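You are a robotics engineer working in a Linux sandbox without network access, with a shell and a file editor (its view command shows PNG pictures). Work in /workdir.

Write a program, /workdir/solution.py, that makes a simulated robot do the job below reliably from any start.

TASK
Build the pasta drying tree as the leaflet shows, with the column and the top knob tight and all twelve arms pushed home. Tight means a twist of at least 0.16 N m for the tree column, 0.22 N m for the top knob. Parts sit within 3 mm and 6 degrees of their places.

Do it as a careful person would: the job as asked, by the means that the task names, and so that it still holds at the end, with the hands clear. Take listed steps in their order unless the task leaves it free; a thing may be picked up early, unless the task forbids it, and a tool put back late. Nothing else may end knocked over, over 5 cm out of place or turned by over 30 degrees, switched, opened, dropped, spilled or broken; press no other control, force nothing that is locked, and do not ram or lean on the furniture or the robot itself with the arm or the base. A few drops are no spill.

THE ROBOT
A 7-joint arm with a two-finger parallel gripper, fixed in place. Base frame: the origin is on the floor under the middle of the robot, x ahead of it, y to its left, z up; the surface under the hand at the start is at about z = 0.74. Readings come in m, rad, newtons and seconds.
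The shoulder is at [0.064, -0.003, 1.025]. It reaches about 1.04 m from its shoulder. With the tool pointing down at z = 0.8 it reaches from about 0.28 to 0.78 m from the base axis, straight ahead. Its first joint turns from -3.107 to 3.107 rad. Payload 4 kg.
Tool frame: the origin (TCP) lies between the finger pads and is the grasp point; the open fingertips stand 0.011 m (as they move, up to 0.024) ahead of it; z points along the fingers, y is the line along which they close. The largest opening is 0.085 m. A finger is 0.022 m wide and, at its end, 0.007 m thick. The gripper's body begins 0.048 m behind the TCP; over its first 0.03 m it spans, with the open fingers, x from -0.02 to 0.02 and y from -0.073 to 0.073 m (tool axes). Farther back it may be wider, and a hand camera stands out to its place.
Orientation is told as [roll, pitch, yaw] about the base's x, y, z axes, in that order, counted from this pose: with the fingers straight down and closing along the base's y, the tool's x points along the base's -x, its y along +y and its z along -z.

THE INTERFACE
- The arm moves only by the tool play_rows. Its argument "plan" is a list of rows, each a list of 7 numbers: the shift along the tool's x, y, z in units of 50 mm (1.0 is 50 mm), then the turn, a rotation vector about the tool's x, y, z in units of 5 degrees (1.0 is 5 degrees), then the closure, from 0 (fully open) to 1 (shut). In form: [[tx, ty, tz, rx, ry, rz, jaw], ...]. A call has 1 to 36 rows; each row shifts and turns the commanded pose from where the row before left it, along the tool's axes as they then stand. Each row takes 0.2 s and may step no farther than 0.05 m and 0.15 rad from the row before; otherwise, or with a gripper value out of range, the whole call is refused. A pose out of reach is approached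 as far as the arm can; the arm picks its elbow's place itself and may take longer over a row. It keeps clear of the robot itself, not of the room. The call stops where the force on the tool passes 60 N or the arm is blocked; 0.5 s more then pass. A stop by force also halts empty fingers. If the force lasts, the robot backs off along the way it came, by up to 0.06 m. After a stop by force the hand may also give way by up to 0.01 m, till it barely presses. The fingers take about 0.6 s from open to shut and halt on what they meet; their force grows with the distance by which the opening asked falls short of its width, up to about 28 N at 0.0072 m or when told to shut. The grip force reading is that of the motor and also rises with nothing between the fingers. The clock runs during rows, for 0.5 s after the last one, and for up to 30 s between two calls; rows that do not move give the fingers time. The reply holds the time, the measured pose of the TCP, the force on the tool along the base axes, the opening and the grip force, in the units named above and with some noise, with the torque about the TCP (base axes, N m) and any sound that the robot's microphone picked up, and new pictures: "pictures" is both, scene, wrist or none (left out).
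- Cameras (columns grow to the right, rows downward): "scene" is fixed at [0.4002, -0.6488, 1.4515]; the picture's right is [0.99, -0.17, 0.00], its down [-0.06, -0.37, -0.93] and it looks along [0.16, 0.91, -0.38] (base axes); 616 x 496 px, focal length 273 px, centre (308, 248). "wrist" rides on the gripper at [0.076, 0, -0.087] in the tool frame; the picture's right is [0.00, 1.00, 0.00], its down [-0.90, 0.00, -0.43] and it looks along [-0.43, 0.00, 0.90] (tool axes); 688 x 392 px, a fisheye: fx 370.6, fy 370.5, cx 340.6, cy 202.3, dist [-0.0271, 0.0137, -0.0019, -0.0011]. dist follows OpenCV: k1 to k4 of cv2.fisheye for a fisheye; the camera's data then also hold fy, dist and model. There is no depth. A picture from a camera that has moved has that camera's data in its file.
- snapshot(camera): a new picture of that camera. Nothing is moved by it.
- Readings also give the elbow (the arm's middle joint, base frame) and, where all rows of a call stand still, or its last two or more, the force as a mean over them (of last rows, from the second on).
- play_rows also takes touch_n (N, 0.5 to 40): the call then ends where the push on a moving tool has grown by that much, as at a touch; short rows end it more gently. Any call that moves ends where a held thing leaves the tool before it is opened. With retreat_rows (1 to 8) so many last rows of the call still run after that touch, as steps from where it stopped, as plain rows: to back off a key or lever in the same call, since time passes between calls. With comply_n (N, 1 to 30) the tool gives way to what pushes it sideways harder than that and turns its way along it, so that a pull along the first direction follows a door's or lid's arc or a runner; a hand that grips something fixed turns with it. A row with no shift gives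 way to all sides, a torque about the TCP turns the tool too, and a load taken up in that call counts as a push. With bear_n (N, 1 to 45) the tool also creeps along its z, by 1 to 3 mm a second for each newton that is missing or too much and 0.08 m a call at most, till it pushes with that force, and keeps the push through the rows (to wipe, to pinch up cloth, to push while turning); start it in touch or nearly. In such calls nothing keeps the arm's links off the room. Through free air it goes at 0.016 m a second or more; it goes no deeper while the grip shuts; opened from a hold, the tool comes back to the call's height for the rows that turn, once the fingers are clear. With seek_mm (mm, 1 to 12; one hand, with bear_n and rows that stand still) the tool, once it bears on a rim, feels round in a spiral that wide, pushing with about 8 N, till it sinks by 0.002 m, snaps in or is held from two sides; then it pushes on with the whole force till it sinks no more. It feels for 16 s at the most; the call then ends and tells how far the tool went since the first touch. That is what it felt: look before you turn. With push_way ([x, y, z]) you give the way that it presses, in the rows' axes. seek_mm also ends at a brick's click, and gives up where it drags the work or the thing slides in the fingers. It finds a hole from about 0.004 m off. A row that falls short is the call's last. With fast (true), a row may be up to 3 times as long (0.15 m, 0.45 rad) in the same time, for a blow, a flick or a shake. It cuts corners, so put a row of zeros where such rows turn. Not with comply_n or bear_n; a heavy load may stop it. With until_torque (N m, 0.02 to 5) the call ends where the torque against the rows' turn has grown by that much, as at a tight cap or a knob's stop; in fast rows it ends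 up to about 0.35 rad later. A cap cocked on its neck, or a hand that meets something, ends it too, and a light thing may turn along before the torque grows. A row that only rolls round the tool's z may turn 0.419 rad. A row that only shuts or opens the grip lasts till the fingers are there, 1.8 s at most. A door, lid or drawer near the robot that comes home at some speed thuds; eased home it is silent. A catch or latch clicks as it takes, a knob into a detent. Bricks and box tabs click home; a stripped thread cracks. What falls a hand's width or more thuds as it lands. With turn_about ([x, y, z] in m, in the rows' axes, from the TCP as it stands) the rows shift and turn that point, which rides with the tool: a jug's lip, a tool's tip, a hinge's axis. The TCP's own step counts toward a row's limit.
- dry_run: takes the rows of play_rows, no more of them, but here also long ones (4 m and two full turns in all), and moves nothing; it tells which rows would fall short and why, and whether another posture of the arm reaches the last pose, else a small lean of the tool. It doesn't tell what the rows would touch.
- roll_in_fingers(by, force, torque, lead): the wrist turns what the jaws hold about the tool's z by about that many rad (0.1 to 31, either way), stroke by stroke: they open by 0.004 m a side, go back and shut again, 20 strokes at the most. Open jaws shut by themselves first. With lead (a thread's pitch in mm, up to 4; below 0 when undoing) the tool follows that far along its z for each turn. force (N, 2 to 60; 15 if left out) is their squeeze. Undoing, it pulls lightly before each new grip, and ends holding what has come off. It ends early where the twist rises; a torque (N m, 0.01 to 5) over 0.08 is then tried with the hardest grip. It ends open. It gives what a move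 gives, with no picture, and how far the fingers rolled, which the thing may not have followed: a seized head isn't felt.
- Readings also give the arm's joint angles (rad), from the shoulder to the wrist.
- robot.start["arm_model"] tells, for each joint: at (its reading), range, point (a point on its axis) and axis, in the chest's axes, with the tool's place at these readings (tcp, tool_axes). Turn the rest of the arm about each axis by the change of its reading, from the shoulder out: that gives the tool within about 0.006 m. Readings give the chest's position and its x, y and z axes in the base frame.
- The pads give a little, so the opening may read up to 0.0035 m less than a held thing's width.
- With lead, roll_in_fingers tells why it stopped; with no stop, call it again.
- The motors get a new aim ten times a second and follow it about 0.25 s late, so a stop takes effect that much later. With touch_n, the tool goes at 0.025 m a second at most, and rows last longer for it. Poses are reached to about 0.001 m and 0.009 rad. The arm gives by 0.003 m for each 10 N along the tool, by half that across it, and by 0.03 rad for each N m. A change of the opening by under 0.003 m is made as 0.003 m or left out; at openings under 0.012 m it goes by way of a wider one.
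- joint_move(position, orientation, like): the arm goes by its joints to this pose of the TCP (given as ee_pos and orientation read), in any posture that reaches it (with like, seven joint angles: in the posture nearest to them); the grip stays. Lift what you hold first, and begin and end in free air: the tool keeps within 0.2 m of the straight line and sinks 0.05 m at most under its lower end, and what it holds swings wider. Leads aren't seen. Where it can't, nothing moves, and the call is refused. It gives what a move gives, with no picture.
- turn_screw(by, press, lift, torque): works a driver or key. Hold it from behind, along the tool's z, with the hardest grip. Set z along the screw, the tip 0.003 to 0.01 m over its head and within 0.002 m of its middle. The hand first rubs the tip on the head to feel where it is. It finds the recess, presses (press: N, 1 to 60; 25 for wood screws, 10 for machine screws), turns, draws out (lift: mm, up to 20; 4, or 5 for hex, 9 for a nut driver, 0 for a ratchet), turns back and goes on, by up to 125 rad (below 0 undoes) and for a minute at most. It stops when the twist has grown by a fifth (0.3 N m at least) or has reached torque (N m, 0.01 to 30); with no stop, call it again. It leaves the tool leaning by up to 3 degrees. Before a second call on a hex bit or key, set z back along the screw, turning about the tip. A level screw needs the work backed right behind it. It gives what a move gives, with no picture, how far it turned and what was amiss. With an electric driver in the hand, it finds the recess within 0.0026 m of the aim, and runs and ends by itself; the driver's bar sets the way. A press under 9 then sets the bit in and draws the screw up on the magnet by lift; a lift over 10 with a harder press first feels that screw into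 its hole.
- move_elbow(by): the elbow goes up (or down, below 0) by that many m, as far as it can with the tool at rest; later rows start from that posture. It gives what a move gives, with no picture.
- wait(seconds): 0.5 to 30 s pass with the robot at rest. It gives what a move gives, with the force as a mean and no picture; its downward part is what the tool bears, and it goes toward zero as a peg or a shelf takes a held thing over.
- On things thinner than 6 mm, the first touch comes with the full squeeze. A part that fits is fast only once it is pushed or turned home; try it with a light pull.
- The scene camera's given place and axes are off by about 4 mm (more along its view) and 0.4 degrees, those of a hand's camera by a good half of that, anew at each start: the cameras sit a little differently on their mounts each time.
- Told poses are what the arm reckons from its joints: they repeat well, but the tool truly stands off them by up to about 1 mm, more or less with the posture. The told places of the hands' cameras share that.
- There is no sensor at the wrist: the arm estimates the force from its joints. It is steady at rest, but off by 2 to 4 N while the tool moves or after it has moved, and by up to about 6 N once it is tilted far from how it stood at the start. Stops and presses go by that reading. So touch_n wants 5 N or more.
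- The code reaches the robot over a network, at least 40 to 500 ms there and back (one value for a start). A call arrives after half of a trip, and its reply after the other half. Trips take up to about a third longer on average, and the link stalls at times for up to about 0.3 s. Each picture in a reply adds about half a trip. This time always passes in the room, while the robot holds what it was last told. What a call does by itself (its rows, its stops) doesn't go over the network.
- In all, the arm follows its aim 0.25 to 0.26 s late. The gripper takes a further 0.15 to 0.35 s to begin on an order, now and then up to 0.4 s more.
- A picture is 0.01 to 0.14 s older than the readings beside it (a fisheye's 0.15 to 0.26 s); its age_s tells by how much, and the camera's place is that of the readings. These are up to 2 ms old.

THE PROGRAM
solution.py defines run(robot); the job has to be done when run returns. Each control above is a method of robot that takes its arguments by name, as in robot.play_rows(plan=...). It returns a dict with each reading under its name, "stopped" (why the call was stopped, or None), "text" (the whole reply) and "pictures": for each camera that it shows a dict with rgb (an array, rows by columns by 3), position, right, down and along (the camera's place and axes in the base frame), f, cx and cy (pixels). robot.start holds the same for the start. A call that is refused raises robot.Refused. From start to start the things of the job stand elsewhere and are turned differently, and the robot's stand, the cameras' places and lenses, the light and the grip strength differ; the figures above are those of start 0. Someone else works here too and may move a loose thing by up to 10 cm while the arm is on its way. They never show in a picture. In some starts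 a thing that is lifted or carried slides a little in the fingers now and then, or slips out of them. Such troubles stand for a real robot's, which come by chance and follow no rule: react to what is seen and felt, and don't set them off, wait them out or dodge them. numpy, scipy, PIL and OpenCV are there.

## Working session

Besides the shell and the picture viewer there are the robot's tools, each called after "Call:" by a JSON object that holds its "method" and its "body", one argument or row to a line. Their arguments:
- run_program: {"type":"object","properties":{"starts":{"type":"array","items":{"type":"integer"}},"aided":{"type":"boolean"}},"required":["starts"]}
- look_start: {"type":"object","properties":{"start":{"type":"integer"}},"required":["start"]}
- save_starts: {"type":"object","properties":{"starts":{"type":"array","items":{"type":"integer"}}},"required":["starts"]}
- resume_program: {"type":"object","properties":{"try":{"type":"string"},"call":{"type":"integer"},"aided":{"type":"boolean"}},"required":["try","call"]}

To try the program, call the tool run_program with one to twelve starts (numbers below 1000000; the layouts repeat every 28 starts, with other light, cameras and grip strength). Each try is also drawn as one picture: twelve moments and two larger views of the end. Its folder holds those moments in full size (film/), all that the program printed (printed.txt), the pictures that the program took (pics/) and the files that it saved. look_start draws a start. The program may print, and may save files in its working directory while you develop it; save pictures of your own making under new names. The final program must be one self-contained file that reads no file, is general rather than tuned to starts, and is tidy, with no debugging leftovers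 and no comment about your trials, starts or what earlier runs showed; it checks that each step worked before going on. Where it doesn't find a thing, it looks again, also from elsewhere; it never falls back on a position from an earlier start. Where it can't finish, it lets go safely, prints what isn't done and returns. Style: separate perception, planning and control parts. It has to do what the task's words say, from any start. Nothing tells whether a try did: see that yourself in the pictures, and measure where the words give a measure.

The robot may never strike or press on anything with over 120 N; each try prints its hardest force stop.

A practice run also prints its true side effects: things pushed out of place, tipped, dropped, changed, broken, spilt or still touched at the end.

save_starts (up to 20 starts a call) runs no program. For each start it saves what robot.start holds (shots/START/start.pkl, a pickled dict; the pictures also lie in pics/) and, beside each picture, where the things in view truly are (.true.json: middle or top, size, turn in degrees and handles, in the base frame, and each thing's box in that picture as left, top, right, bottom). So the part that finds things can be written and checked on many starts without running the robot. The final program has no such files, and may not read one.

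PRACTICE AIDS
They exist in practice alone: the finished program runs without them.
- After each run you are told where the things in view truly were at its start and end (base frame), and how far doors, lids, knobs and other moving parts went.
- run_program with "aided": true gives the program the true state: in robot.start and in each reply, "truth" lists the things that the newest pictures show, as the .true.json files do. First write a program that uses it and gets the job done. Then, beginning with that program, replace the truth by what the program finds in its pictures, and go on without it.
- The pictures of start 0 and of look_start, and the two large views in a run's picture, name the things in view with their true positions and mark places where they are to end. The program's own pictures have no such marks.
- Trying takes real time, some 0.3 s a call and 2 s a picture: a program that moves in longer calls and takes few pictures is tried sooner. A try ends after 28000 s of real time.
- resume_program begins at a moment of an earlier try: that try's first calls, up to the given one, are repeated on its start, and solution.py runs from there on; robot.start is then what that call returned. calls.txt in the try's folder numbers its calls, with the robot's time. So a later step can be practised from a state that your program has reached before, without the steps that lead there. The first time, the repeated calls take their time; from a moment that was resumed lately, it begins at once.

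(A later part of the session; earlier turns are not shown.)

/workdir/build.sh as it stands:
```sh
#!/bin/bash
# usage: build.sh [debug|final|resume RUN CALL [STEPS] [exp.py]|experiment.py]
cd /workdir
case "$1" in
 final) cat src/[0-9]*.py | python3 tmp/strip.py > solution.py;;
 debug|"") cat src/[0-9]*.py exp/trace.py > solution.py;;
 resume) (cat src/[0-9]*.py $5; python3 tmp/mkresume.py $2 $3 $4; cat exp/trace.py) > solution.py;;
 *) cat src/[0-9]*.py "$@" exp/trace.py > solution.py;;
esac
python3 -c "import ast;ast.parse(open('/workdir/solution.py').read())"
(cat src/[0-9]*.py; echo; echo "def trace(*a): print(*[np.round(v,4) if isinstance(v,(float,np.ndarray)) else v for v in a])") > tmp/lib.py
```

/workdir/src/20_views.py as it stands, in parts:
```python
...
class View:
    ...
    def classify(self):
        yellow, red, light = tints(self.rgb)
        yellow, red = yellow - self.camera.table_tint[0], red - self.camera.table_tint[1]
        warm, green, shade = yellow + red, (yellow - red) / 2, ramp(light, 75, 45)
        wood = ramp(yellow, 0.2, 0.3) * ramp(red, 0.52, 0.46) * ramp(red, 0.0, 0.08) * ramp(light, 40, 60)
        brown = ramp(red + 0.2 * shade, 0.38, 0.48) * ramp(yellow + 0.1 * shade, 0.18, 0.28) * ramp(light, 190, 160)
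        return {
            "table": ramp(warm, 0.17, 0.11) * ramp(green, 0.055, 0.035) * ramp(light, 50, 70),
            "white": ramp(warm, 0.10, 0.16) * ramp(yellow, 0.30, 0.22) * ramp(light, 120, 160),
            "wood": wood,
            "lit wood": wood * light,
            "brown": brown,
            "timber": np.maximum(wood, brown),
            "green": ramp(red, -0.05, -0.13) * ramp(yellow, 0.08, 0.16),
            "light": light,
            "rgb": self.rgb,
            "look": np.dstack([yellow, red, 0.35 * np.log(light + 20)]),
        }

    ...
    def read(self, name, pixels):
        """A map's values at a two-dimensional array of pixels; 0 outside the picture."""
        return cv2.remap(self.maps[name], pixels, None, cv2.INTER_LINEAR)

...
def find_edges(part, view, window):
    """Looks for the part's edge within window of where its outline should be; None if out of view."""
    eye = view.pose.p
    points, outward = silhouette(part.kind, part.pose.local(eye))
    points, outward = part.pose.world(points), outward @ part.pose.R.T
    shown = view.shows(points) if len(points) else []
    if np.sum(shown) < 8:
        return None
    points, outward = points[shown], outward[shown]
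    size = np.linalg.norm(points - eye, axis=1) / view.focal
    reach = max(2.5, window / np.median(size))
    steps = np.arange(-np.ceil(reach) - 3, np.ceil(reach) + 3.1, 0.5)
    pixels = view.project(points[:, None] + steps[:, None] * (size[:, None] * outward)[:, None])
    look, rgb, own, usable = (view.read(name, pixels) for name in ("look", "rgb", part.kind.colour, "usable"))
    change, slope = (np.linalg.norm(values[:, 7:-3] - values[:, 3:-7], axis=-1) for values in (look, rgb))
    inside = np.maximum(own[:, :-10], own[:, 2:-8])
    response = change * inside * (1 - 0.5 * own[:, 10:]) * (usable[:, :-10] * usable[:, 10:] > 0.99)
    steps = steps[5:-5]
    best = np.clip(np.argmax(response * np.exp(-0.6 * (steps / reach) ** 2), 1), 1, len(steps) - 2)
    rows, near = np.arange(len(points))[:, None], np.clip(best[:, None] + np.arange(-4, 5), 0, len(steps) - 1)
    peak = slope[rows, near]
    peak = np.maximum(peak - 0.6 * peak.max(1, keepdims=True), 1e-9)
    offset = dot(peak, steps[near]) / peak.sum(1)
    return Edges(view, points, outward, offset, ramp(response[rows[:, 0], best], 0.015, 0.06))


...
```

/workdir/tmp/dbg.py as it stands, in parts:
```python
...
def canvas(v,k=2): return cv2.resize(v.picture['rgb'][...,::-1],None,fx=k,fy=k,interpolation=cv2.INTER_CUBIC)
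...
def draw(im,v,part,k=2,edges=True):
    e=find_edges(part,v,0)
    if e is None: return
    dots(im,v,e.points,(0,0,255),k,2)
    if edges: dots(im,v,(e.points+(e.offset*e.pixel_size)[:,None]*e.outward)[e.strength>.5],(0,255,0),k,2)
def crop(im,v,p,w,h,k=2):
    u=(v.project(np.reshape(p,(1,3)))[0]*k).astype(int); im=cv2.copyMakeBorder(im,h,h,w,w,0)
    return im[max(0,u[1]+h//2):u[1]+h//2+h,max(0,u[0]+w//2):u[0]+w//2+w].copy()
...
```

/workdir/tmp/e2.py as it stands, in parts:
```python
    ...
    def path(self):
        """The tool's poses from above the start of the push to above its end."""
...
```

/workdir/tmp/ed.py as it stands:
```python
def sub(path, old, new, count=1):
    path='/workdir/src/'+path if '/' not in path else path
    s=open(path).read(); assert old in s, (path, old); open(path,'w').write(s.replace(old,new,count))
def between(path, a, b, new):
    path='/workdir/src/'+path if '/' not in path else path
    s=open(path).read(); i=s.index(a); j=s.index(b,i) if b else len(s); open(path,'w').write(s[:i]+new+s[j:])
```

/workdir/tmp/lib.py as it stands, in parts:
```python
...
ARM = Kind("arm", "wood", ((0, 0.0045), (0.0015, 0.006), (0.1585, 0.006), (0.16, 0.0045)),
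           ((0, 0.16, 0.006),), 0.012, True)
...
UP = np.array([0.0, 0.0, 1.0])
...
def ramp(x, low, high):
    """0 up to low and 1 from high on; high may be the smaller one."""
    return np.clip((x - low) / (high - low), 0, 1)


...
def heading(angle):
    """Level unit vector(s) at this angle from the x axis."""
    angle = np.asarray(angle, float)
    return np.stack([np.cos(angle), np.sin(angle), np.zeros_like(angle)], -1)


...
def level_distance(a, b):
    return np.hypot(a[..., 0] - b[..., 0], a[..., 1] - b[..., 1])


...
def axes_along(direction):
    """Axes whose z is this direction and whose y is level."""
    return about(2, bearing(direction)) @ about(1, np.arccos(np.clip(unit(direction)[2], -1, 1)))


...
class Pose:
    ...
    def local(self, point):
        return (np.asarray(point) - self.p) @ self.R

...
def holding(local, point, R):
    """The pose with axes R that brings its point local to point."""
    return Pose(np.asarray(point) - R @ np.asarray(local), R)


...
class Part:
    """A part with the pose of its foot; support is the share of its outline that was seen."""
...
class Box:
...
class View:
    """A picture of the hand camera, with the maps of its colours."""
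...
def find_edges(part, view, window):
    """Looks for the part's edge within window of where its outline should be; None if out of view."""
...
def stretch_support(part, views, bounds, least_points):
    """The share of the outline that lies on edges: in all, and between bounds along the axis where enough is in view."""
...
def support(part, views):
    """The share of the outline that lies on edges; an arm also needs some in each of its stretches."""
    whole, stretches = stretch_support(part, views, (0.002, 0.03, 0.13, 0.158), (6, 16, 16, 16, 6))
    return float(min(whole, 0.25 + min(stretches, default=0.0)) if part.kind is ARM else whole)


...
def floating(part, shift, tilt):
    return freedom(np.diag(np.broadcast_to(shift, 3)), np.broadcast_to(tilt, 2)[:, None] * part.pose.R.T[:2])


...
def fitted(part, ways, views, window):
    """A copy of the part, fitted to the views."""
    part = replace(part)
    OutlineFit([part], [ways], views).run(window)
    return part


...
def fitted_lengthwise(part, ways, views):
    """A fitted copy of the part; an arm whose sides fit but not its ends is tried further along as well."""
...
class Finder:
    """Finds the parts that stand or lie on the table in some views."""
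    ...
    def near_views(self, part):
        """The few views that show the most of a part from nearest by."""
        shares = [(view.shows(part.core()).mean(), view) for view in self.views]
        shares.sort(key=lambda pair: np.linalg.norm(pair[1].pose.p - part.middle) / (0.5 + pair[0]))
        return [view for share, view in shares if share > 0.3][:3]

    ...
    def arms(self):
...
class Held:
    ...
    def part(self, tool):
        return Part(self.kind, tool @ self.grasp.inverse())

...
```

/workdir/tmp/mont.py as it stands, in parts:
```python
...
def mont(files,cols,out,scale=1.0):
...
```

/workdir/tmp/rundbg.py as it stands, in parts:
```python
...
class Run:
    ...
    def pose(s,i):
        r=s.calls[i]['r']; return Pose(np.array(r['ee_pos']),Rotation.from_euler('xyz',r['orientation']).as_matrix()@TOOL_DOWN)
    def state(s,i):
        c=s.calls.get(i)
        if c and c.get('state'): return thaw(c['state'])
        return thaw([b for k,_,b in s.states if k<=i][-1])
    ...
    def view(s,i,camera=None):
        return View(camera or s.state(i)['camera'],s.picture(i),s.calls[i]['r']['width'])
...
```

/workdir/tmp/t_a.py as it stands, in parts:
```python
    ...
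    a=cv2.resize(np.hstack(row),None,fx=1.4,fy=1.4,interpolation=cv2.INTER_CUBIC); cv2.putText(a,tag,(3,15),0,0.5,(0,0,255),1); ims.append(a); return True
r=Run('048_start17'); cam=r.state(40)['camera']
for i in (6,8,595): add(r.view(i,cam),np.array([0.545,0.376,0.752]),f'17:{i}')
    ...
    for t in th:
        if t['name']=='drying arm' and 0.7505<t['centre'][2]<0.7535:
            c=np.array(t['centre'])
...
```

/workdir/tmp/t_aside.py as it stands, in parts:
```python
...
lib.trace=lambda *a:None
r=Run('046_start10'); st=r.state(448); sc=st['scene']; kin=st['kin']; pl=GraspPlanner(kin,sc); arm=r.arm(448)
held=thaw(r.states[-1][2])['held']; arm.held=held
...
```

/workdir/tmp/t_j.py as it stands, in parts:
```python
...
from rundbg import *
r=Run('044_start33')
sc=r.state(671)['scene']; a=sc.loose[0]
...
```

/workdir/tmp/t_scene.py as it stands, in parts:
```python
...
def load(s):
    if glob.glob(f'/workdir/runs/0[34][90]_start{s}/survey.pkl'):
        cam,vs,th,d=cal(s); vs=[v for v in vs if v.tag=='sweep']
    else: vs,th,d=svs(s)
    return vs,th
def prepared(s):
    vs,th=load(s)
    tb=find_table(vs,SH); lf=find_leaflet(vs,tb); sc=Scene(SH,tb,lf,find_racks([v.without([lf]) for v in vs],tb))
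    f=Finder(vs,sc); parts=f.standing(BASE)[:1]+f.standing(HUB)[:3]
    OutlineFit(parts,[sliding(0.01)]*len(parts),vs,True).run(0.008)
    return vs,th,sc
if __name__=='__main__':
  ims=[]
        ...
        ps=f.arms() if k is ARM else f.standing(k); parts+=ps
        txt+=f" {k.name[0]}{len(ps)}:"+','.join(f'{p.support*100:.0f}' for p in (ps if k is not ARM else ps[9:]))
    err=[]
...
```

View /workdir/tmp/a.png

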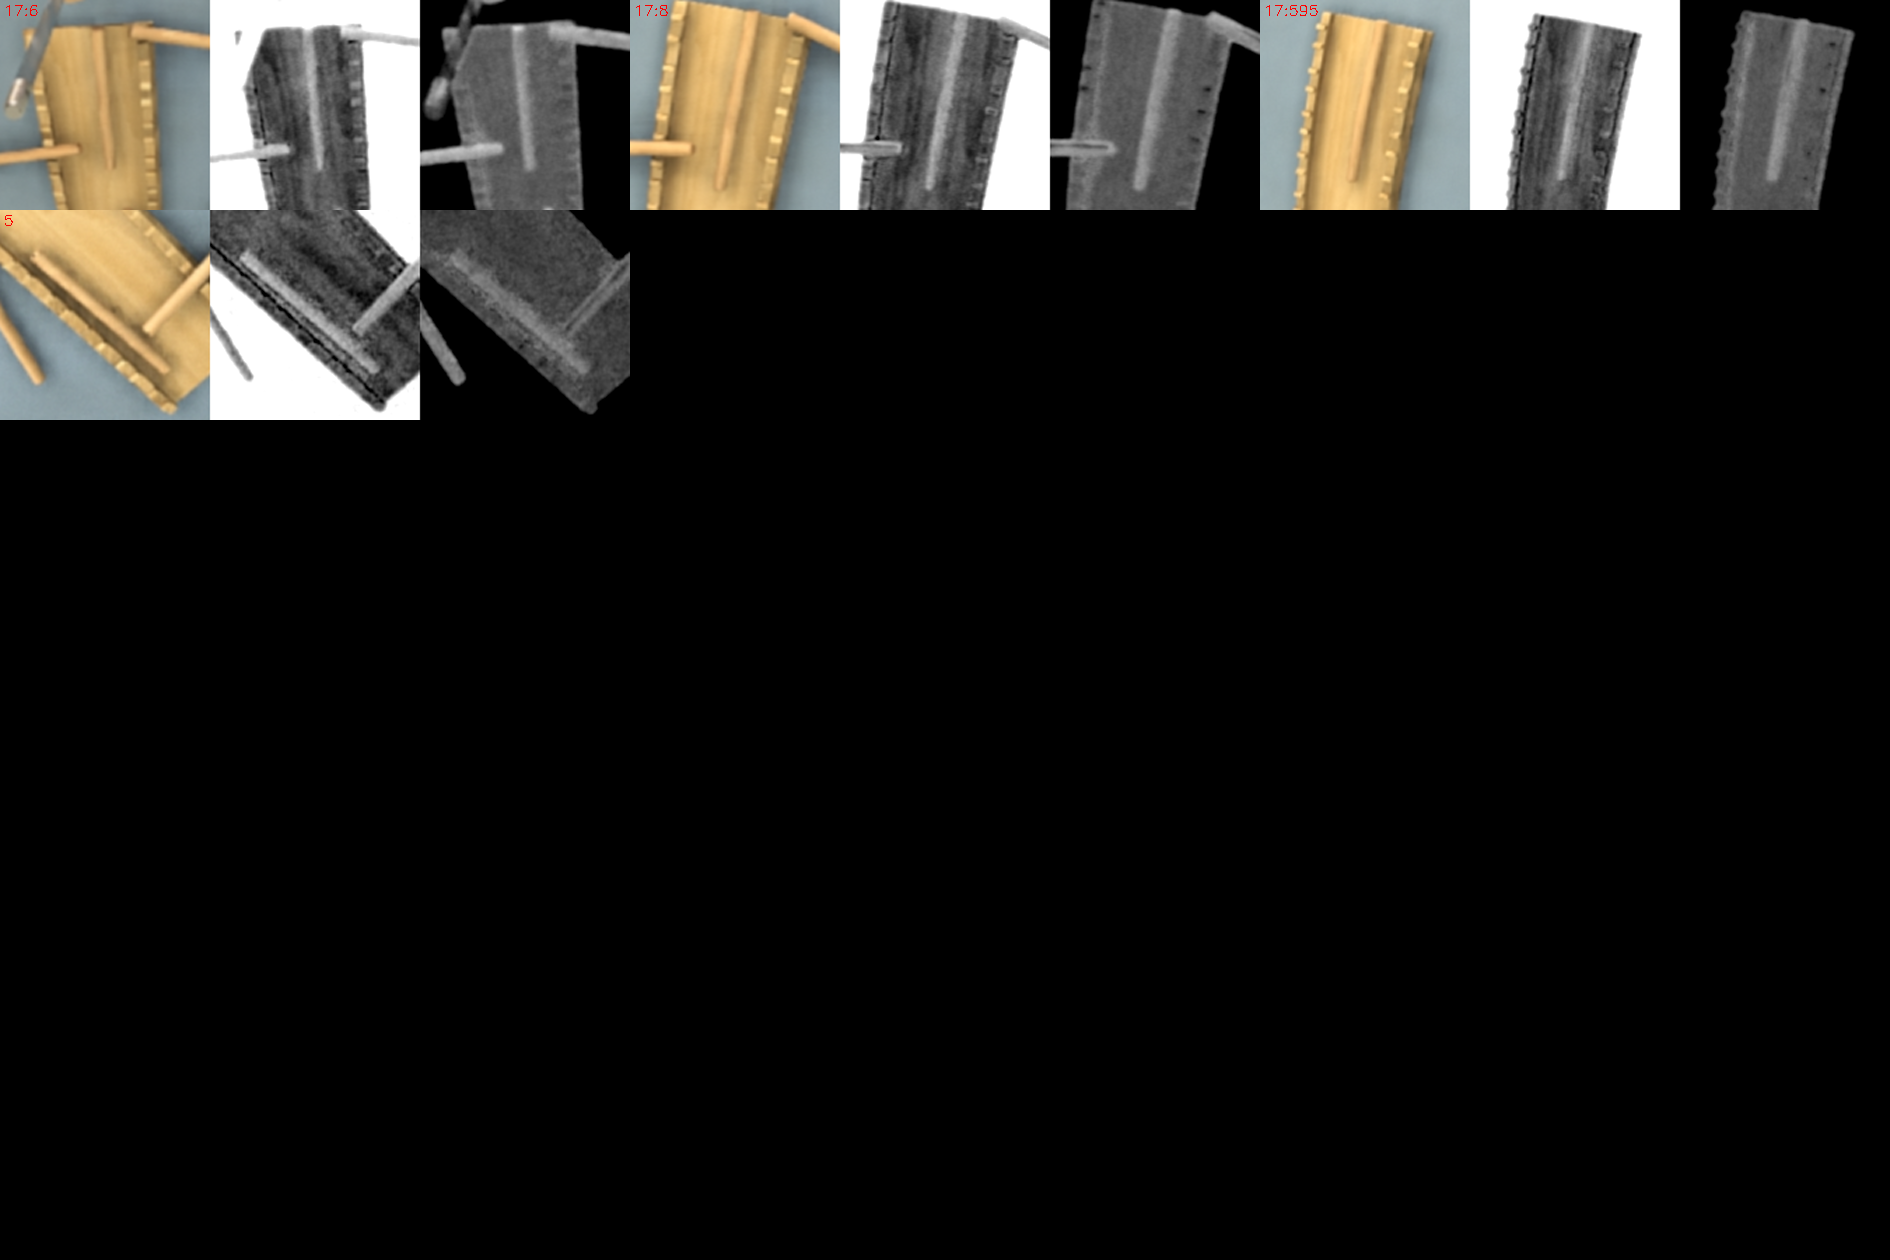

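```bash
cd /workdir && cp -r src tmp/src_048 && cat > tmp/t_arms.py <<'E'
# arms found in every recorded survey
from rundbg import *
import t_scene, time, os
def sets():
    for s in range(14):
        vs,th,sc=t_scene.prepared(s); yield f'{s}',vs,sc,[np.array(t['centre']) for t in th if t['name']=='drying arm']
    for name in ('044_start31','044_start33','045_start6','045_start8','046_start10','047_start14','047_start15','048_start17'):
        r=Run(name); end=[k for k,n,_ in r.states if k>5][0]; st=r.state(end); s=int(name.split('start')[1])
        th=[np.array(t['centre']) for t in t_scene.load(s%28)[1] if t['name']=='drying arm'] if s%28<14 else []
        if s==17: th=[np.array(c) for c in ([0.482,0.587,0.75],[0.545,0.376,0.752],[0.628,0.461,0.757],[0.458,0.29,0.755])]
        yield name,[r.view(i,st['camera']) for i in r.pics if i<=end],st['scene'],th
f='/workdir/tmp/armsets.pkl'
if not os.path.exists(f):
    pickle.dump([(n,[v.picture for v in vs],vs[0].camera,replace(sc,base=None,loose=[],mounted=[]),th) for n,vs,sc,th in sets()],open(f,'wb'))
if __name__=='__main__':
  errs=[]
  for k,(n,pics,cam,sc,th) in enumerate(pickle.load(open(f,'rb'))):
    if k%2!=int(sys.argv[1]): continue
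    vs=[View(cam,p,0.0853) for p in pics]; t0=time.time()
    ps=sorted(Finder(vs,sc).arms(),key=lambda p:-p.support); txt=''
    for c in th:
        p=min(ps,key=lambda p:np.linalg.norm(p.middle-c)); e=p.middle-c
        if np.linalg.norm(e)>0.006: txt+=f' MISS{c}{np.round(e*1e3)}'
        elif c[2]>0.749: errs.append([e@p.pose.axis,e@p.pose.R[:,1],e[2]])
    print(n,f'{time.time()-t0:.0f}s',len(ps),' '.join(f'{p.support*100:.0f}' for p in ps[7:12]),'|',' '.join(f'{p.support*100:.0f}' for p in ps[12:]),txt,flush=True)
  print('rms on racks',np.sqrt(np.mean(np.square(errs),0))*1e3,len(errs))
E
cd tmp; python3 -c "import t_arms"; ls -la armsets.pkl; (python3 t_arms.py 0 > o0.txt & python3 t_arms.py 1 > o1.txt; wait); cat o0.txt o1.txt
```

```text
-rw-r--r-- 1 agent agent 188675389 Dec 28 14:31 armsets.pkl
0 12s 12 80 76 69 67 66 |   MISS[0.196 0.773 0.746][2. 0. 6.] MISS[0.435 0.631 0.746][1. 1. 6.]
2 7s 12 88 86 81 79 77 |   MISS[0.504 0.405 0.746][4. 0. 6.] MISS[0.622 0.221 0.746][4. 1. 6.] MISS[ 0.536 -0.368  0.762][ 6. -1.  0.]
4 10s 12 74 73 71 69 68 |   MISS[0.669 0.547 0.749][-2. -2.  7.]
6 7s 12 89 85 79 72 54 |  
8 10s 13 71 71 67 66 64 | 50 
10 7s 12 77 69 67 64 60 |  
12 8s 12 85 81 77 76 69 |  
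044_start31 8s 12 83 81 74 70 66 |  
045_start6 9s 13 86 83 82 77 74 | 42 
046_start10 7s 12 66 64 64 57 36 |   MISS[0.616 0.573 0.746][2. 3. 6.] MISS[ 0.457 -0.071  0.746][  69. -118.   16.]
047_start15 6s 12 78 77 76 75 61 |  
rms on racks [2.0321 1.6131 1.6169] 39
1 8s 12 86 86 85 84 79 |  
3 10s 12 81 78 73 72 67 |  
5 6s 12 95 87 77 66 64 |  
7 5s 12 91 76 74 70 46 |   MISS[0.387 0.431 0.75 ][-28.   2.   4.]
9 5s 12 97 96 90 74 73 |  
11 10s 12 83 77 75 73 72 |  
13 7s 12 77 75 73 70 69 |  
044_start33 5s 11 75 71 54 49 |   MISS[0.654 0.354 0.759][ 8.  3. -2.] MISS[0.585 0.537 0.746][6. 4. 0.] MISS[0.719 0.197 0.746][-2. -1.  6.] MISS[ 0.394 -0.065  0.746][  48. -125.   13.] MISS[ 0.693 -0.074  0.746][ 4. -2.  6.]
045_start8 12s 12 73 72 72 68 59 |  
047_start14 6s 12 85 85 73 58 56 |  
048_start17 7s 11 77 70 70 50 |   MISS[0.482 0.587 0.75 ][5. 4. 2.] MISS[0.545 0.376 0.752][-84. -87.   3.] MISS[0.628 0.461 0.757][8. 0. 0.]
rms on racks [2.5048 2.1352 0.6839] 38
```

```bash
cd /workdir && python3 - <<'E'
import sys; sys.path.insert(0,'tmp')
from ed import *
f='src/20_views.py'
sub(f,'''            "lit wood": wood * light,
''','''            "lit wood": wood * light * np.exp(1.5 * (pink + 0.25)),
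            "pink": pink,
''')
sub(f,'''        warm, green, shade = yellow + red, (yellow - red) / 2, ramp(light, 75, 45)
''','''        warm, green, shade = yellow + red, (yellow - red) / 2, ramp(light, 75, 45)
        pink = cv2.GaussianBlur(red - yellow, (0, 0), 0.6)
''')
sub(f,'''    inside = np.maximum(own[:, :-10], own[:, 2:-8])
    response = change * inside * (1 - 0.5 * own[:, 10:]) * (usable[:, :-10] * usable[:, 10:] > 0.99)
''','''    inside, outside = np.maximum(own[:, :-10], own[:, 2:-8]), own[:, 10:]
    change *= 1 - 0.5 * outside
    if part.kind is ARM:    # against a rack an arm may show by nothing but its pinker hue
        pink = view.read("pink", pixels)
        fading = np.clip(pink[:, 2:-8] - pink[:, 8:-2], 0, 0.08) * outside * own[:, 8:-2]
        change, slope = np.maximum(change, fading), slope + 400 * fading
    response = change * inside * (usable[:, :-10] * usable[:, 10:] > 0.99)
''')
E
./build.sh; cd tmp; (python3 t_arms.py 0 > o0.txt & python3 t_arms.py 1 > o1.txt; wait); cat o0.txt o1.txt
```

```text
0 9s 12 93 87 85 85 79 |   MISS[0.196 0.773 0.746][2. 0. 6.] MISS[0.435 0.631 0.746][1. 1. 6.]
2 5s 12 91 91 88 88 86 |   MISS[0.504 0.405 0.746][4. 0. 6.] MISS[0.622 0.221 0.746][4. 1. 6.] MISS[ 0.536 -0.368  0.762][ 6. -1.  0.]
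4 10s 12 90 88 86 82 79 |   MISS[0.669 0.547 0.749][-2. -1.  6.]
6 8s 12 96 94 89 86 81 |  
8 8s 13 79 74 73 71 71 | 44 
10 10s 12 88 78 77 71 65 |  
12 10s 12 87 83 82 77 73 |  
044_start31 7s 12 86 86 84 79 76 |  
045_start6 9s 13 96 94 92 83 81 | 47 
046_start10 8s 11 82 81 71 69 |   MISS[0.616 0.573 0.746][2. 3. 6.] MISS[ 0.457 -0.071  0.746][  69. -118.   16.]
047_start15 8s 12 85 85 84 83 83 |  
rms on racks [2.0503 1.6617 1.1923] 39
1 10s 12 90 89 89 87 87 |  
3 11s 12 88 85 84 82 80 |  
5 8s 12 95 95 91 78 73 |  
7 6s 12 97 92 84 83 62 |  
9 4s 12 97 96 94 85 82 |  
11 11s 13 84 79 77 73 72 | 47  MISS[0.443 0.652 0.746][ 1. -3.  6.]
13 7s 12 81 80 79 79 72 |  
044_start33 5s 11 85 67 55 50 |   MISS[0.654 0.354 0.759][ 7.  2. -1.] MISS[0.585 0.537 0.746][6. 4. 0.] MISS[0.719 0.197 0.746][-2. -1.  6.] MISS[0.494 0.262 0.746][1. 1. 6.] MISS[ 0.394 -0.065  0.746][  48. -125.   13.] MISS[ 0.693 -0.074  0.746][ 4. -2.  6.]
045_start8 8s 12 83 82 76 75 75 |   MISS[0.515 0.128 0.762][ 3. -2.  5.]
047_start14 6s 11 90 85 83 82 |  
048_start17 7s 11 83 79 75 40 |   MISS[0.628 0.461 0.757][8. 0. 0.]
rms on racks [2.4833 2.3599 0.6791] 40
```

```bash
cd /workdir/tmp && cat > t_a.py <<'E'
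from t_arms import *
ims=[]
for n,pics,cam,sc,th in pickle.load(open(f,'rb')):
    if n not in sys.argv[1:]: continue
    vs=[View(cam,p,0.0853) for p in pics]
    ps=Finder(vs,sc).arms(); im=t_scene.pic(vs,sc,ps)
    area=Box(sc.table.pose,sc.table.half+0.02)
    for p in ps:
        u=np.round((area.pose.local(p.middle)[:2]+area.half[:2])/0.002).astype(int); cv2.putText(im,f'{p.support*100:.0f}',(u[0]+4,im.shape[0]-u[1]-4),0,0.4,(0,0,0),1)
    ims.append(im[:,:340])
h=max(i.shape[0] for i in ims)
cv2.imwrite('a.png',cv2.resize(np.hstack([cv2.copyMakeBorder(i,0,h-i.shape[0],0,0,0) for i in ims]),None,fx=1.45,fy=1.45,interpolation=cv2.INTER_CUBIC))
E
python3 t_a.py 046_start10 044_start33 047_start14 048_start17
```

```text
(no output)
```

View /workdir/tmp/a.png

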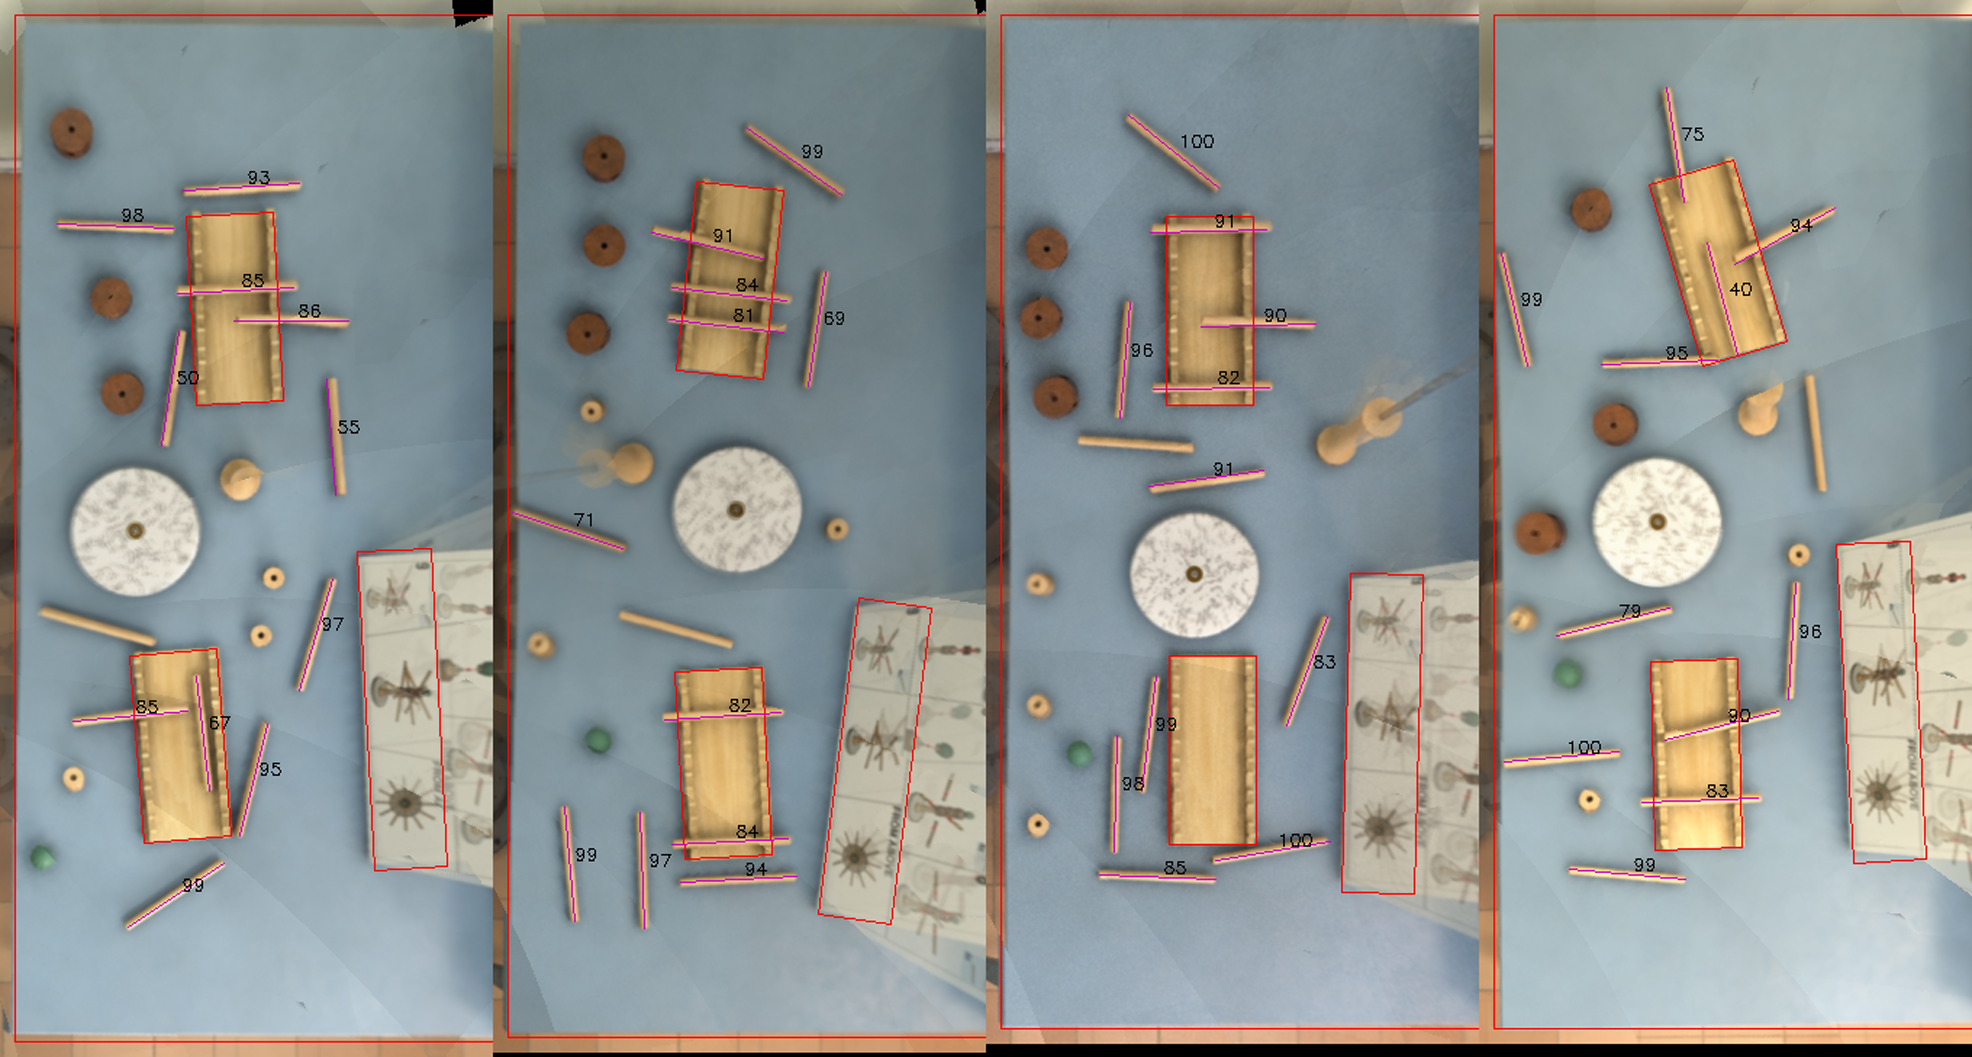

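```bash
cd /workdir/tmp && cat > t_a.py <<'E'
from t_arms import *
ims=[]
for n,pics,cam,sc,th in pickle.load(open(f,'rb')):
    tg={'046_start10':(0.457,-0.071),'044_start33':(0.394,-0.065),'048_start17':(0.672,0.19)}.get(n)
    if not tg: continue
    tg=np.array([*tg,0.746])
    vs=[View(cam,p,0.0853) for p in pics]
    F=Finder(vs,sc); orig=F.confirmed
    def conf(guesses,ways,least):
        for g in guesses:
            if level_distance(g.middle,tg)<0.05:
                nv=F.near_views(g); a=fitted(g,ways(g),nv,0.006); b=fitted_lengthwise(g,ways,nv)
                print(n,(g.middle-tg)*1e3,'->',(a.middle-tg)*1e3,round(a.support,2),np.round(stretch_support(a,nv,(0.002,0.03,0.13,0.158),(6,16,16,16,6))[1],2),'=>',(b.middle-tg)*1e3,round(b.support,2),[F.views.index(v) for v in nv])
                if len(ims)<9:
                  for v in nv:
                    im=canvas(v,2); draw(im,v,a,2); ims.append(crop(im,v,tg,600,400,2))
        return orig(guesses,ways,least)
    F.confirmed=conf; F.arms()
mont(ims,3,'/workdir/tmp/a.png',1)
E
python3 t_a.py
```

```text
044_start33 [ 4.453  -0.4844  0.    ] -> [  2.0059  -6.5072 -10.1073] 0.46 [0.4  0.73 0.63 0.39 0.21] => [  2.0059  -6.5072 -10.1073] 0.46 [11, 9, 13]
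046_start10 [3.4596 2.0811 0.    ] -> [-0.9286  1.8319  1.9253] 0.25 [0.37 1.   1.   0.93 0.  ] => [-0.9286  1.8319  1.9253] 0.25 [11, 4, 5]
048_start17 [ 2.9828 -1.1184  0.    ] -> [-3.1753 -2.2283  4.1773] 0.25 [0.73 0.66 0.68 0.54 0.  ] => [-3.1753 -2.2283  4.1773] 0.25 [13, 11, 14]
```

View /workdir/tmp/a.png

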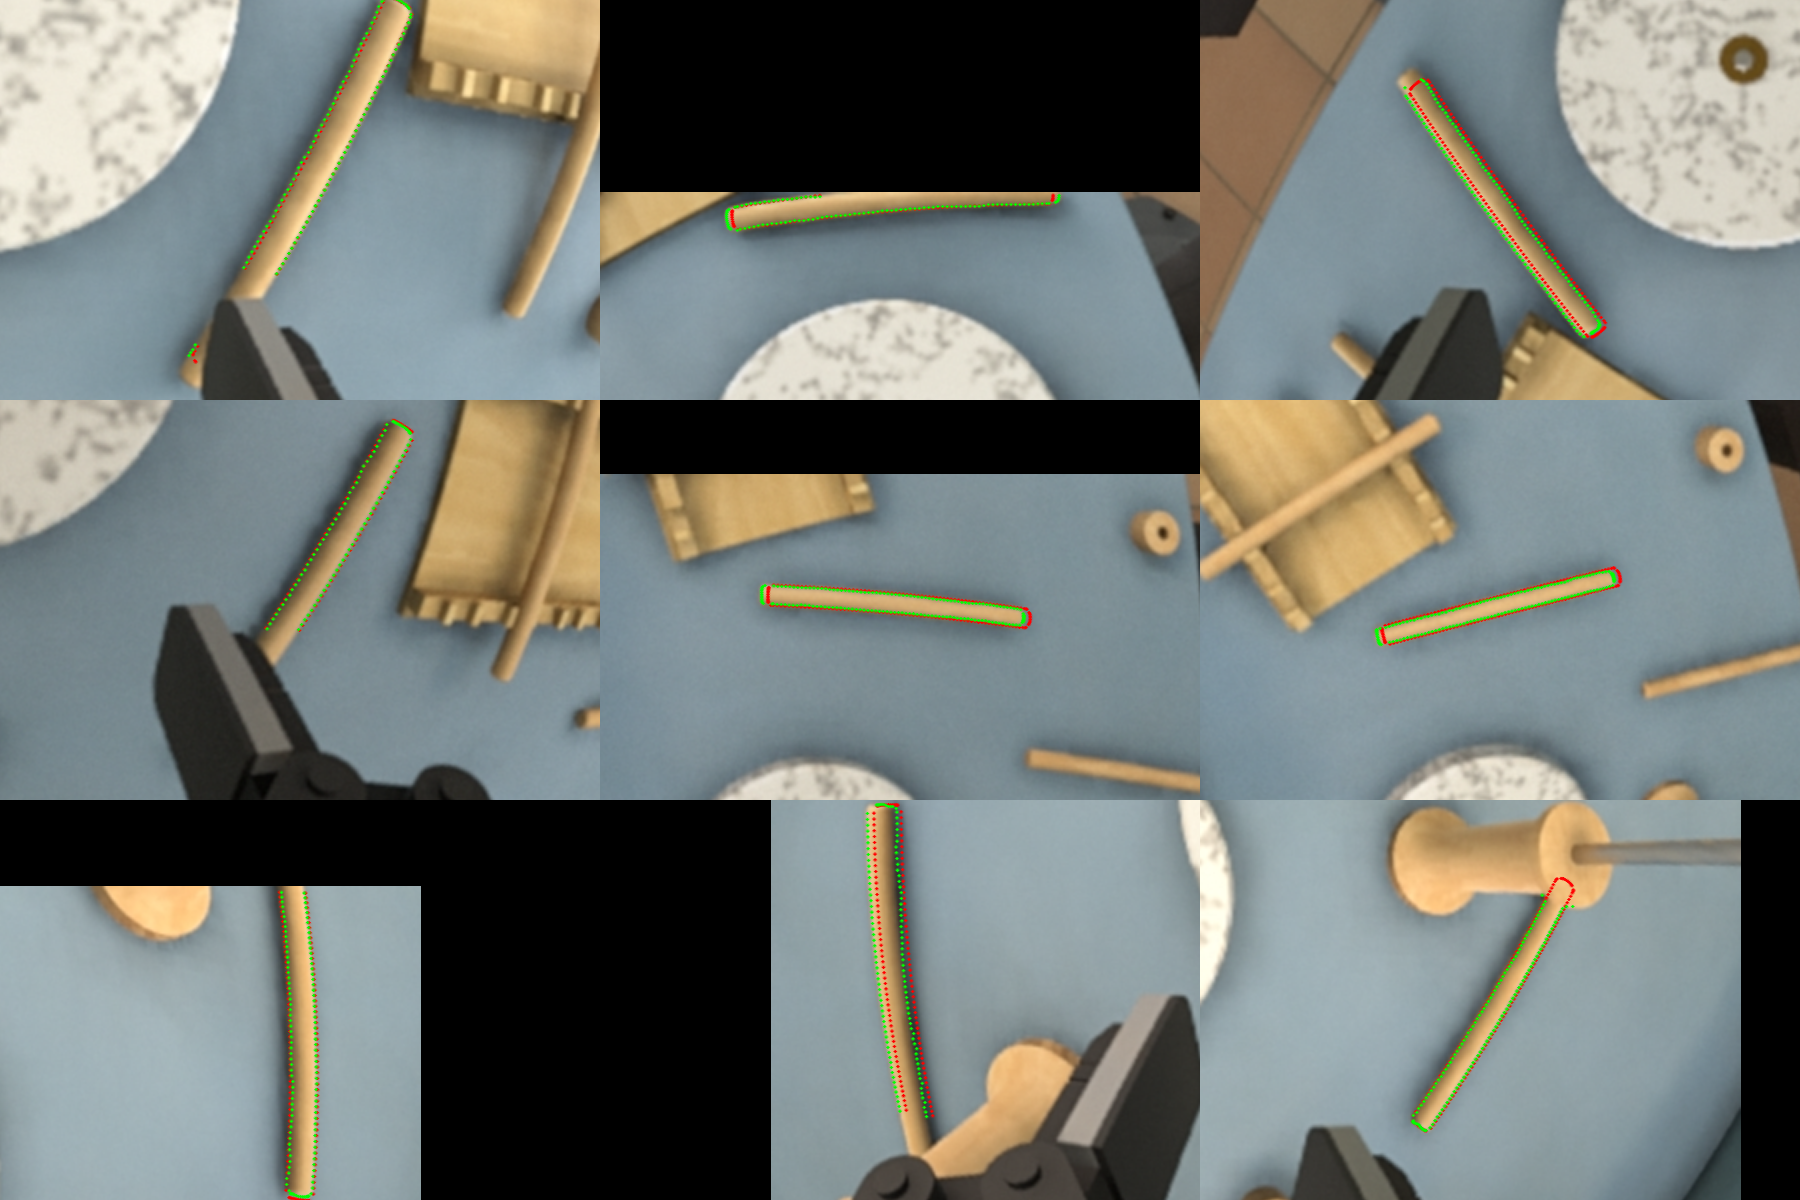

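```bash
cd /workdir/tmp && sed -i 's/end=\[k for k,n,_ in r.states if k>5\]\[0\]; st=r.state(end);/end,st=[(k,thaw(b)) for k,n,b in r.states if k>5][0];/' t_arms.py && rm armsets.pkl && python3 -c "import t_arms" && (python3 t_arms.py 0 > o0.txt & python3 t_arms.py 1 > o1.txt; wait); cat o0.txt o1.txt | grep start
```

```text
044_start31 11s 12 86 84 83 75 75 |  
045_start6 10s 12 96 92 85 83 81 |  
046_start10 9s 12 90 87 86 83 79 |  
047_start15 8s 12 88 88 88 85 80 |  
044_start33 9s 12 90 88 85 76 67 |  
045_start8 11s 12 86 85 84 82 80 |  
047_start14 7s 12 99 99 92 90 84 |  
048_start17 8s 12 89 83 82 75 39 |  
```

```bash
cd /workdir/tmp && cat > t_a.py <<'E'
from rundbg import *
r=Run('048_start17')
tg=np.array([0.545,0.376,0.752])
st=r.state(40); cam=st['camera']; sc=st['scene']
true=Part(ARM,holding(0.08*UP,tg,axes_along(heading(np.radians(-75)))))
ims=[]
for group in ([i for i in r.pics if i<34],[i for i in r.pics if 564<i<584],[i for i in r.pics if 590<i<608],[i for i in r.pics if 614<i<632],[i for i in r.pics if 638<i<656]):
    vs=[r.view(i,cam) for i in group]
    sc=r.state(group[-1]+8)['scene']
    F=Finder(vs,sc); nv=F.near_views(true)
    f=fitted(true,floating(true,(0.006,0.006,0.003),0.04),nv,0.006)
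    print('from truth',round(support(true,nv),2),round(f.support,2),(f.middle-tg)*1e3,np.round(stretch_support(f,nv,(0.002,0.03,0.13,0.158),(6,16,16,16,6))[1],2), [(round(p.support,2),((p.middle-tg)*1e3).round(1)) for p in F.arms() if level_distance(p.middle,tg)<0.05])
    if len(ims)<6:
      for v in nv:
        e=find_edges(f,v,0); print('    strength',e.strength.mean().round(2),'|off|',np.abs(e.offset).mean().round(2), e.offset.mean().round(2))
        im=canvas(v,4); draw(im,v,f,4); ims.append(crop(im,v,tg,600,700,4))
mont(ims,3,'/workdir/tmp/a.png',1)
E
python3 t_a.py
```

```text
from truth 0.34 0.39 [ 1.3871 -1.1554 -0.1872] [0.29 0.23 0.43 0.37 0.52] [(0.39, array([ 1.4, -1.2,  0. ]))]
    strength 0.57 |off| 1.37 -1.37
    strength 0.63 |off| 1.47 -1.43
    strength 0.6 |off| 1.16 -0.97
from truth 0.31 0.39 [ 1.3282 -1.9314 -0.7976] [0.3  0.21 0.44 0.38 0.59] []
    strength 0.57 |off| 1.41 -1.41
    strength 0.59 |off| 1.19 -1.01
    strength 0.54 |off| 1.36 -1.33
from truth 0.24 0.45 [ 2.9001 -1.9265  0.6821] [0.28 0.29 0.46 0.48 0.81] []
from truth 0.33 0.44 [ 1.7985 -2.2674 -0.2556] [0.4  0.32 0.49 0.25 0.93] [(0.45, array([ 1.8, -2.4,  0. ]))]
from truth 0.24 0.4 [ 3.0769 -2.414  -1.0679] [0.26 0.33 0.43 0.31 0.63] [(0.4, array([ 2.8, -2.4,  0. ]))]
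```

View /workdir/tmp/a.png

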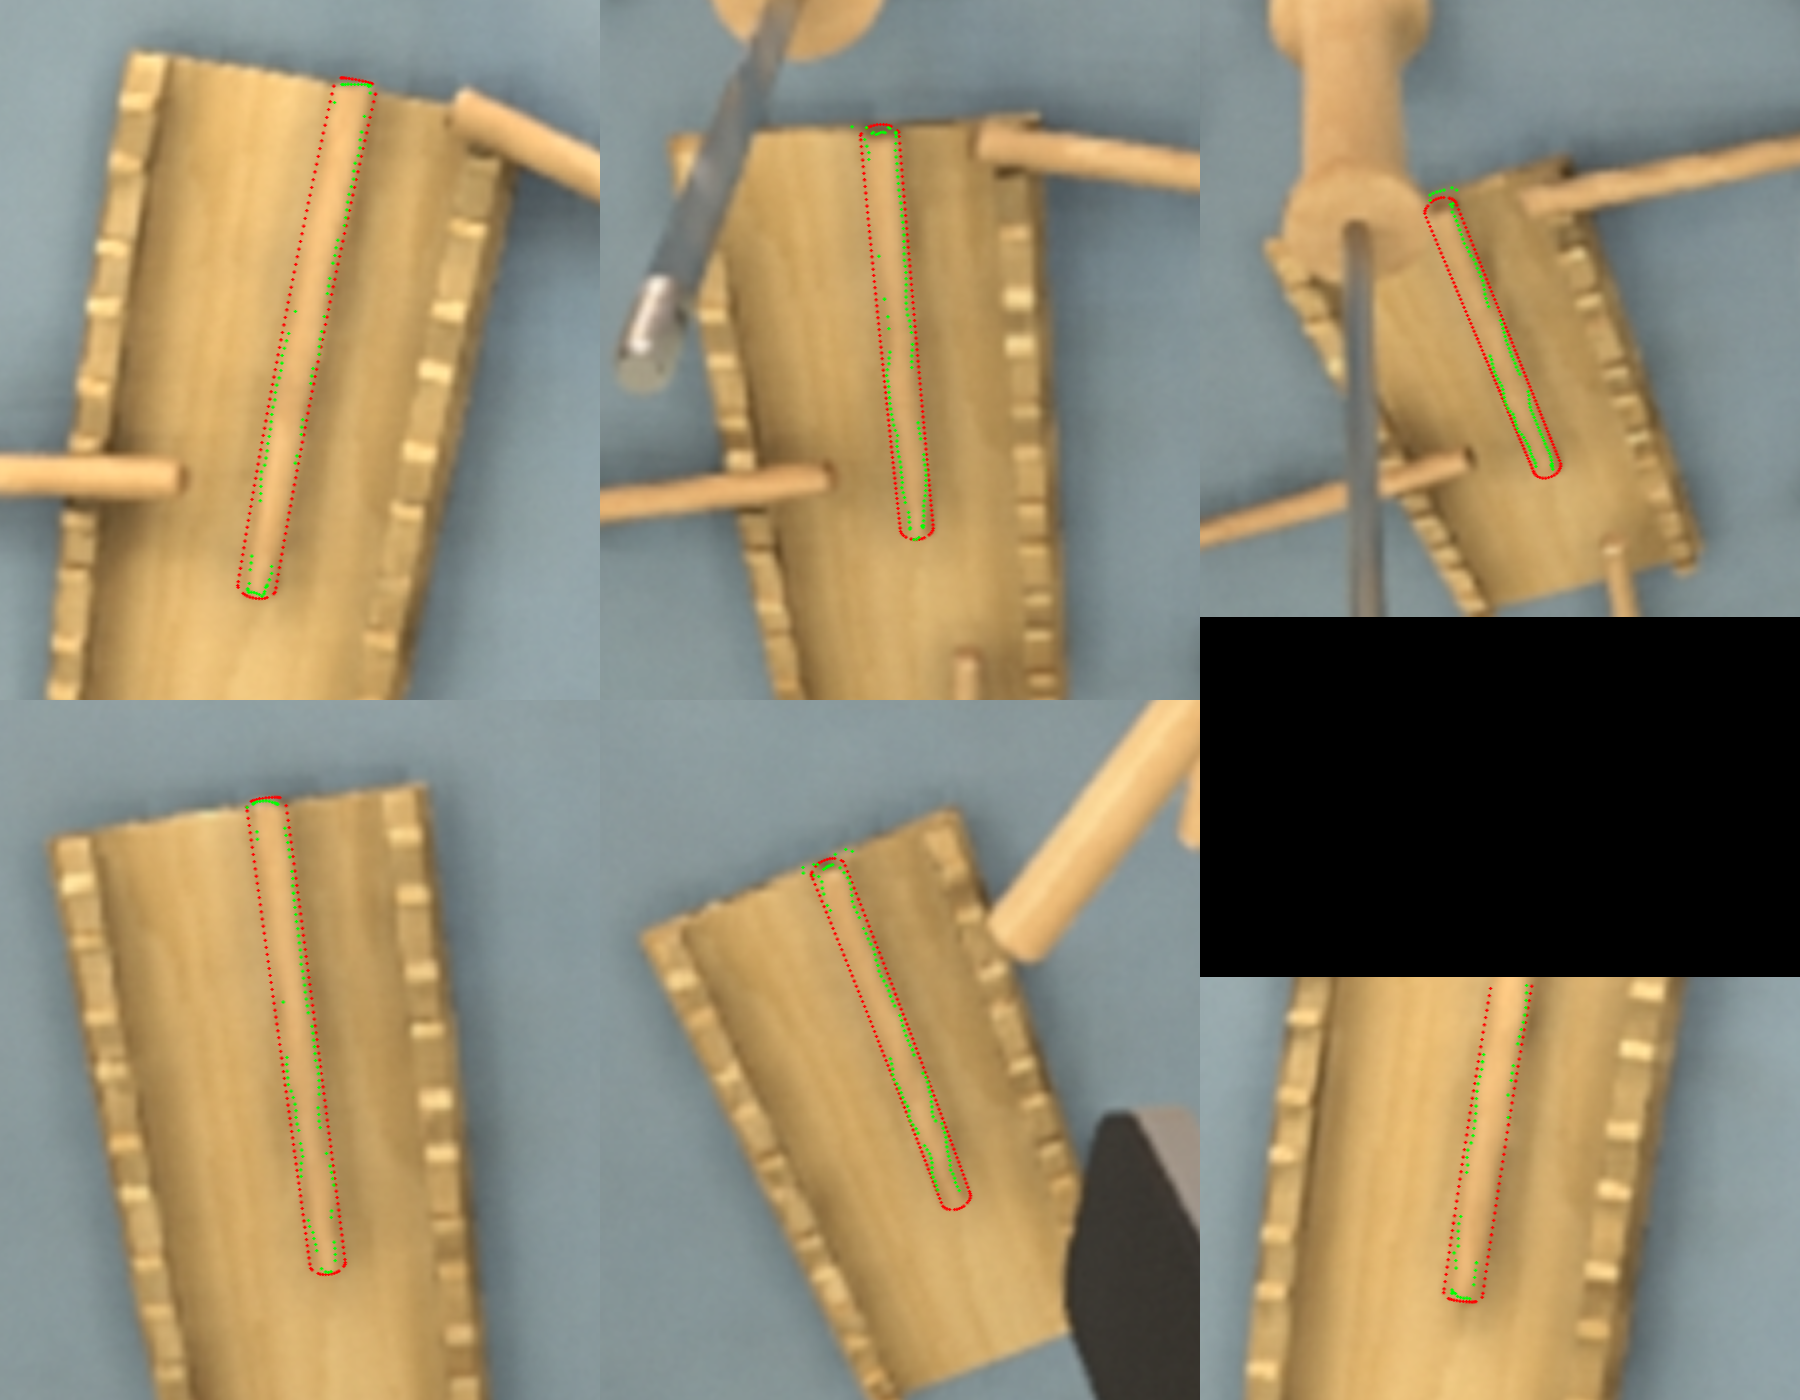

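```bash
cd /workdir && python3 - <<'E'
import sys; sys.path.insert(0,'tmp')
from ed import *
f='src/20_views.py'
sub(f,'''        fading = np.clip(pink[:, 2:-8] - pink[:, 8:-2], 0, 0.08) * outside * own[:, 8:-2]
        change, slope = np.maximum(change, fading), slope + 400 * fading
''','''        fading = np.clip(1.2 * (pink[:, :-10] - pink[:, 7:-3]), 0, 0.1) * outside * own[:, 7:-3]
        change, slope = np.maximum(change, fading), np.maximum(slope, 600 * fading)
''')
E
./build.sh; cd tmp; python3 t_a.py; (python3 t_arms.py 0 > o0.txt & python3 t_arms.py 1 > o1.txt; wait); cat o0.txt o1.txt
```

```text
from truth 0.59 0.74 [ 1.5627 -0.1124  0.3566] [0.69 0.75 0.78 0.66 0.68] [(0.75, array([ 1.3, -1.6,  5. ]))]
    strength 0.77 |off| 0.85 -0.83
    strength 0.84 |off| 0.76 -0.65
    strength 0.81 |off| 0.53 -0.1
from truth 0.47 0.75 [ 1.6645 -1.4451  0.0319] [0.62 0.79 0.75 0.71 0.79] [(0.75, array([ 1.8, -2.6,  5.1]))]
    strength 0.81 |off| 0.82 -0.72
    strength 0.81 |off| 0.59 -0.21
    strength 0.78 |off| 0.84 -0.8
from truth 0.23 0.7 [ 3.4951 -1.1348  0.5567] [0.65 0.71 0.7  0.63 0.93] []
from truth 0.58 0.75 [ 2.21   -1.5211 -0.4089] [0.65 0.76 0.78 0.62 0.93] [(0.75, array([ 2.2, -1.7,  0. ]))]
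from truth 0.28 0.66 [ 3.4067 -1.6627 -0.6384] [0.55 0.65 0.73 0.52 0.71] [(0.7, array([ 1.5, -3.5,  6.6]))]
0 9s 12 94 93 92 90 84 |   MISS[0.196 0.773 0.746][2. 0. 6.] MISS[0.435 0.631 0.746][1. 1. 6.]
2 5s 12 96 91 91 88 86 |   MISS[0.504 0.405 0.746][4. 0. 6.] MISS[0.622 0.221 0.746][4. 1. 6.]
4 8s 12 95 94 92 91 89 |  
6 7s 12 96 96 96 89 87 |  
8 8s 13 83 78 78 76 74 | 47 
10 8s 12 91 86 81 78 77 |  
12 8s 13 87 87 82 77 74 | 41 
044_start31 8s 12 91 90 90 87 63 |  
045_start6 8s 12 97 95 92 89 82 |  
046_start10 6s 12 96 94 93 92 89 |  
047_start15 5s 12 94 93 91 89 77 |  
rms on racks [1.9338 1.3446 1.293 ] 40
1 9s 12 92 91 91 90 89 |  
3 10s 12 92 92 92 91 89 |  
5 7s 12 95 95 94 89 81 |  
7 5s 12 97 91 90 89 86 |  
9 5s 12 97 96 95 94 94 |  
11 9s 13 83 77 76 76 73 | 49 
13 7s 12 84 81 80 80 76 |  
044_start33 6s 12 93 91 90 84 68 |  
045_start8 8s 12 90 89 89 89 87 |  
047_start14 6s 12 99 98 96 95 89 |  
048_start17 6s 12 95 93 92 89 75 |  
rms on racks [2.1592 1.8081 1.1889] 43
```

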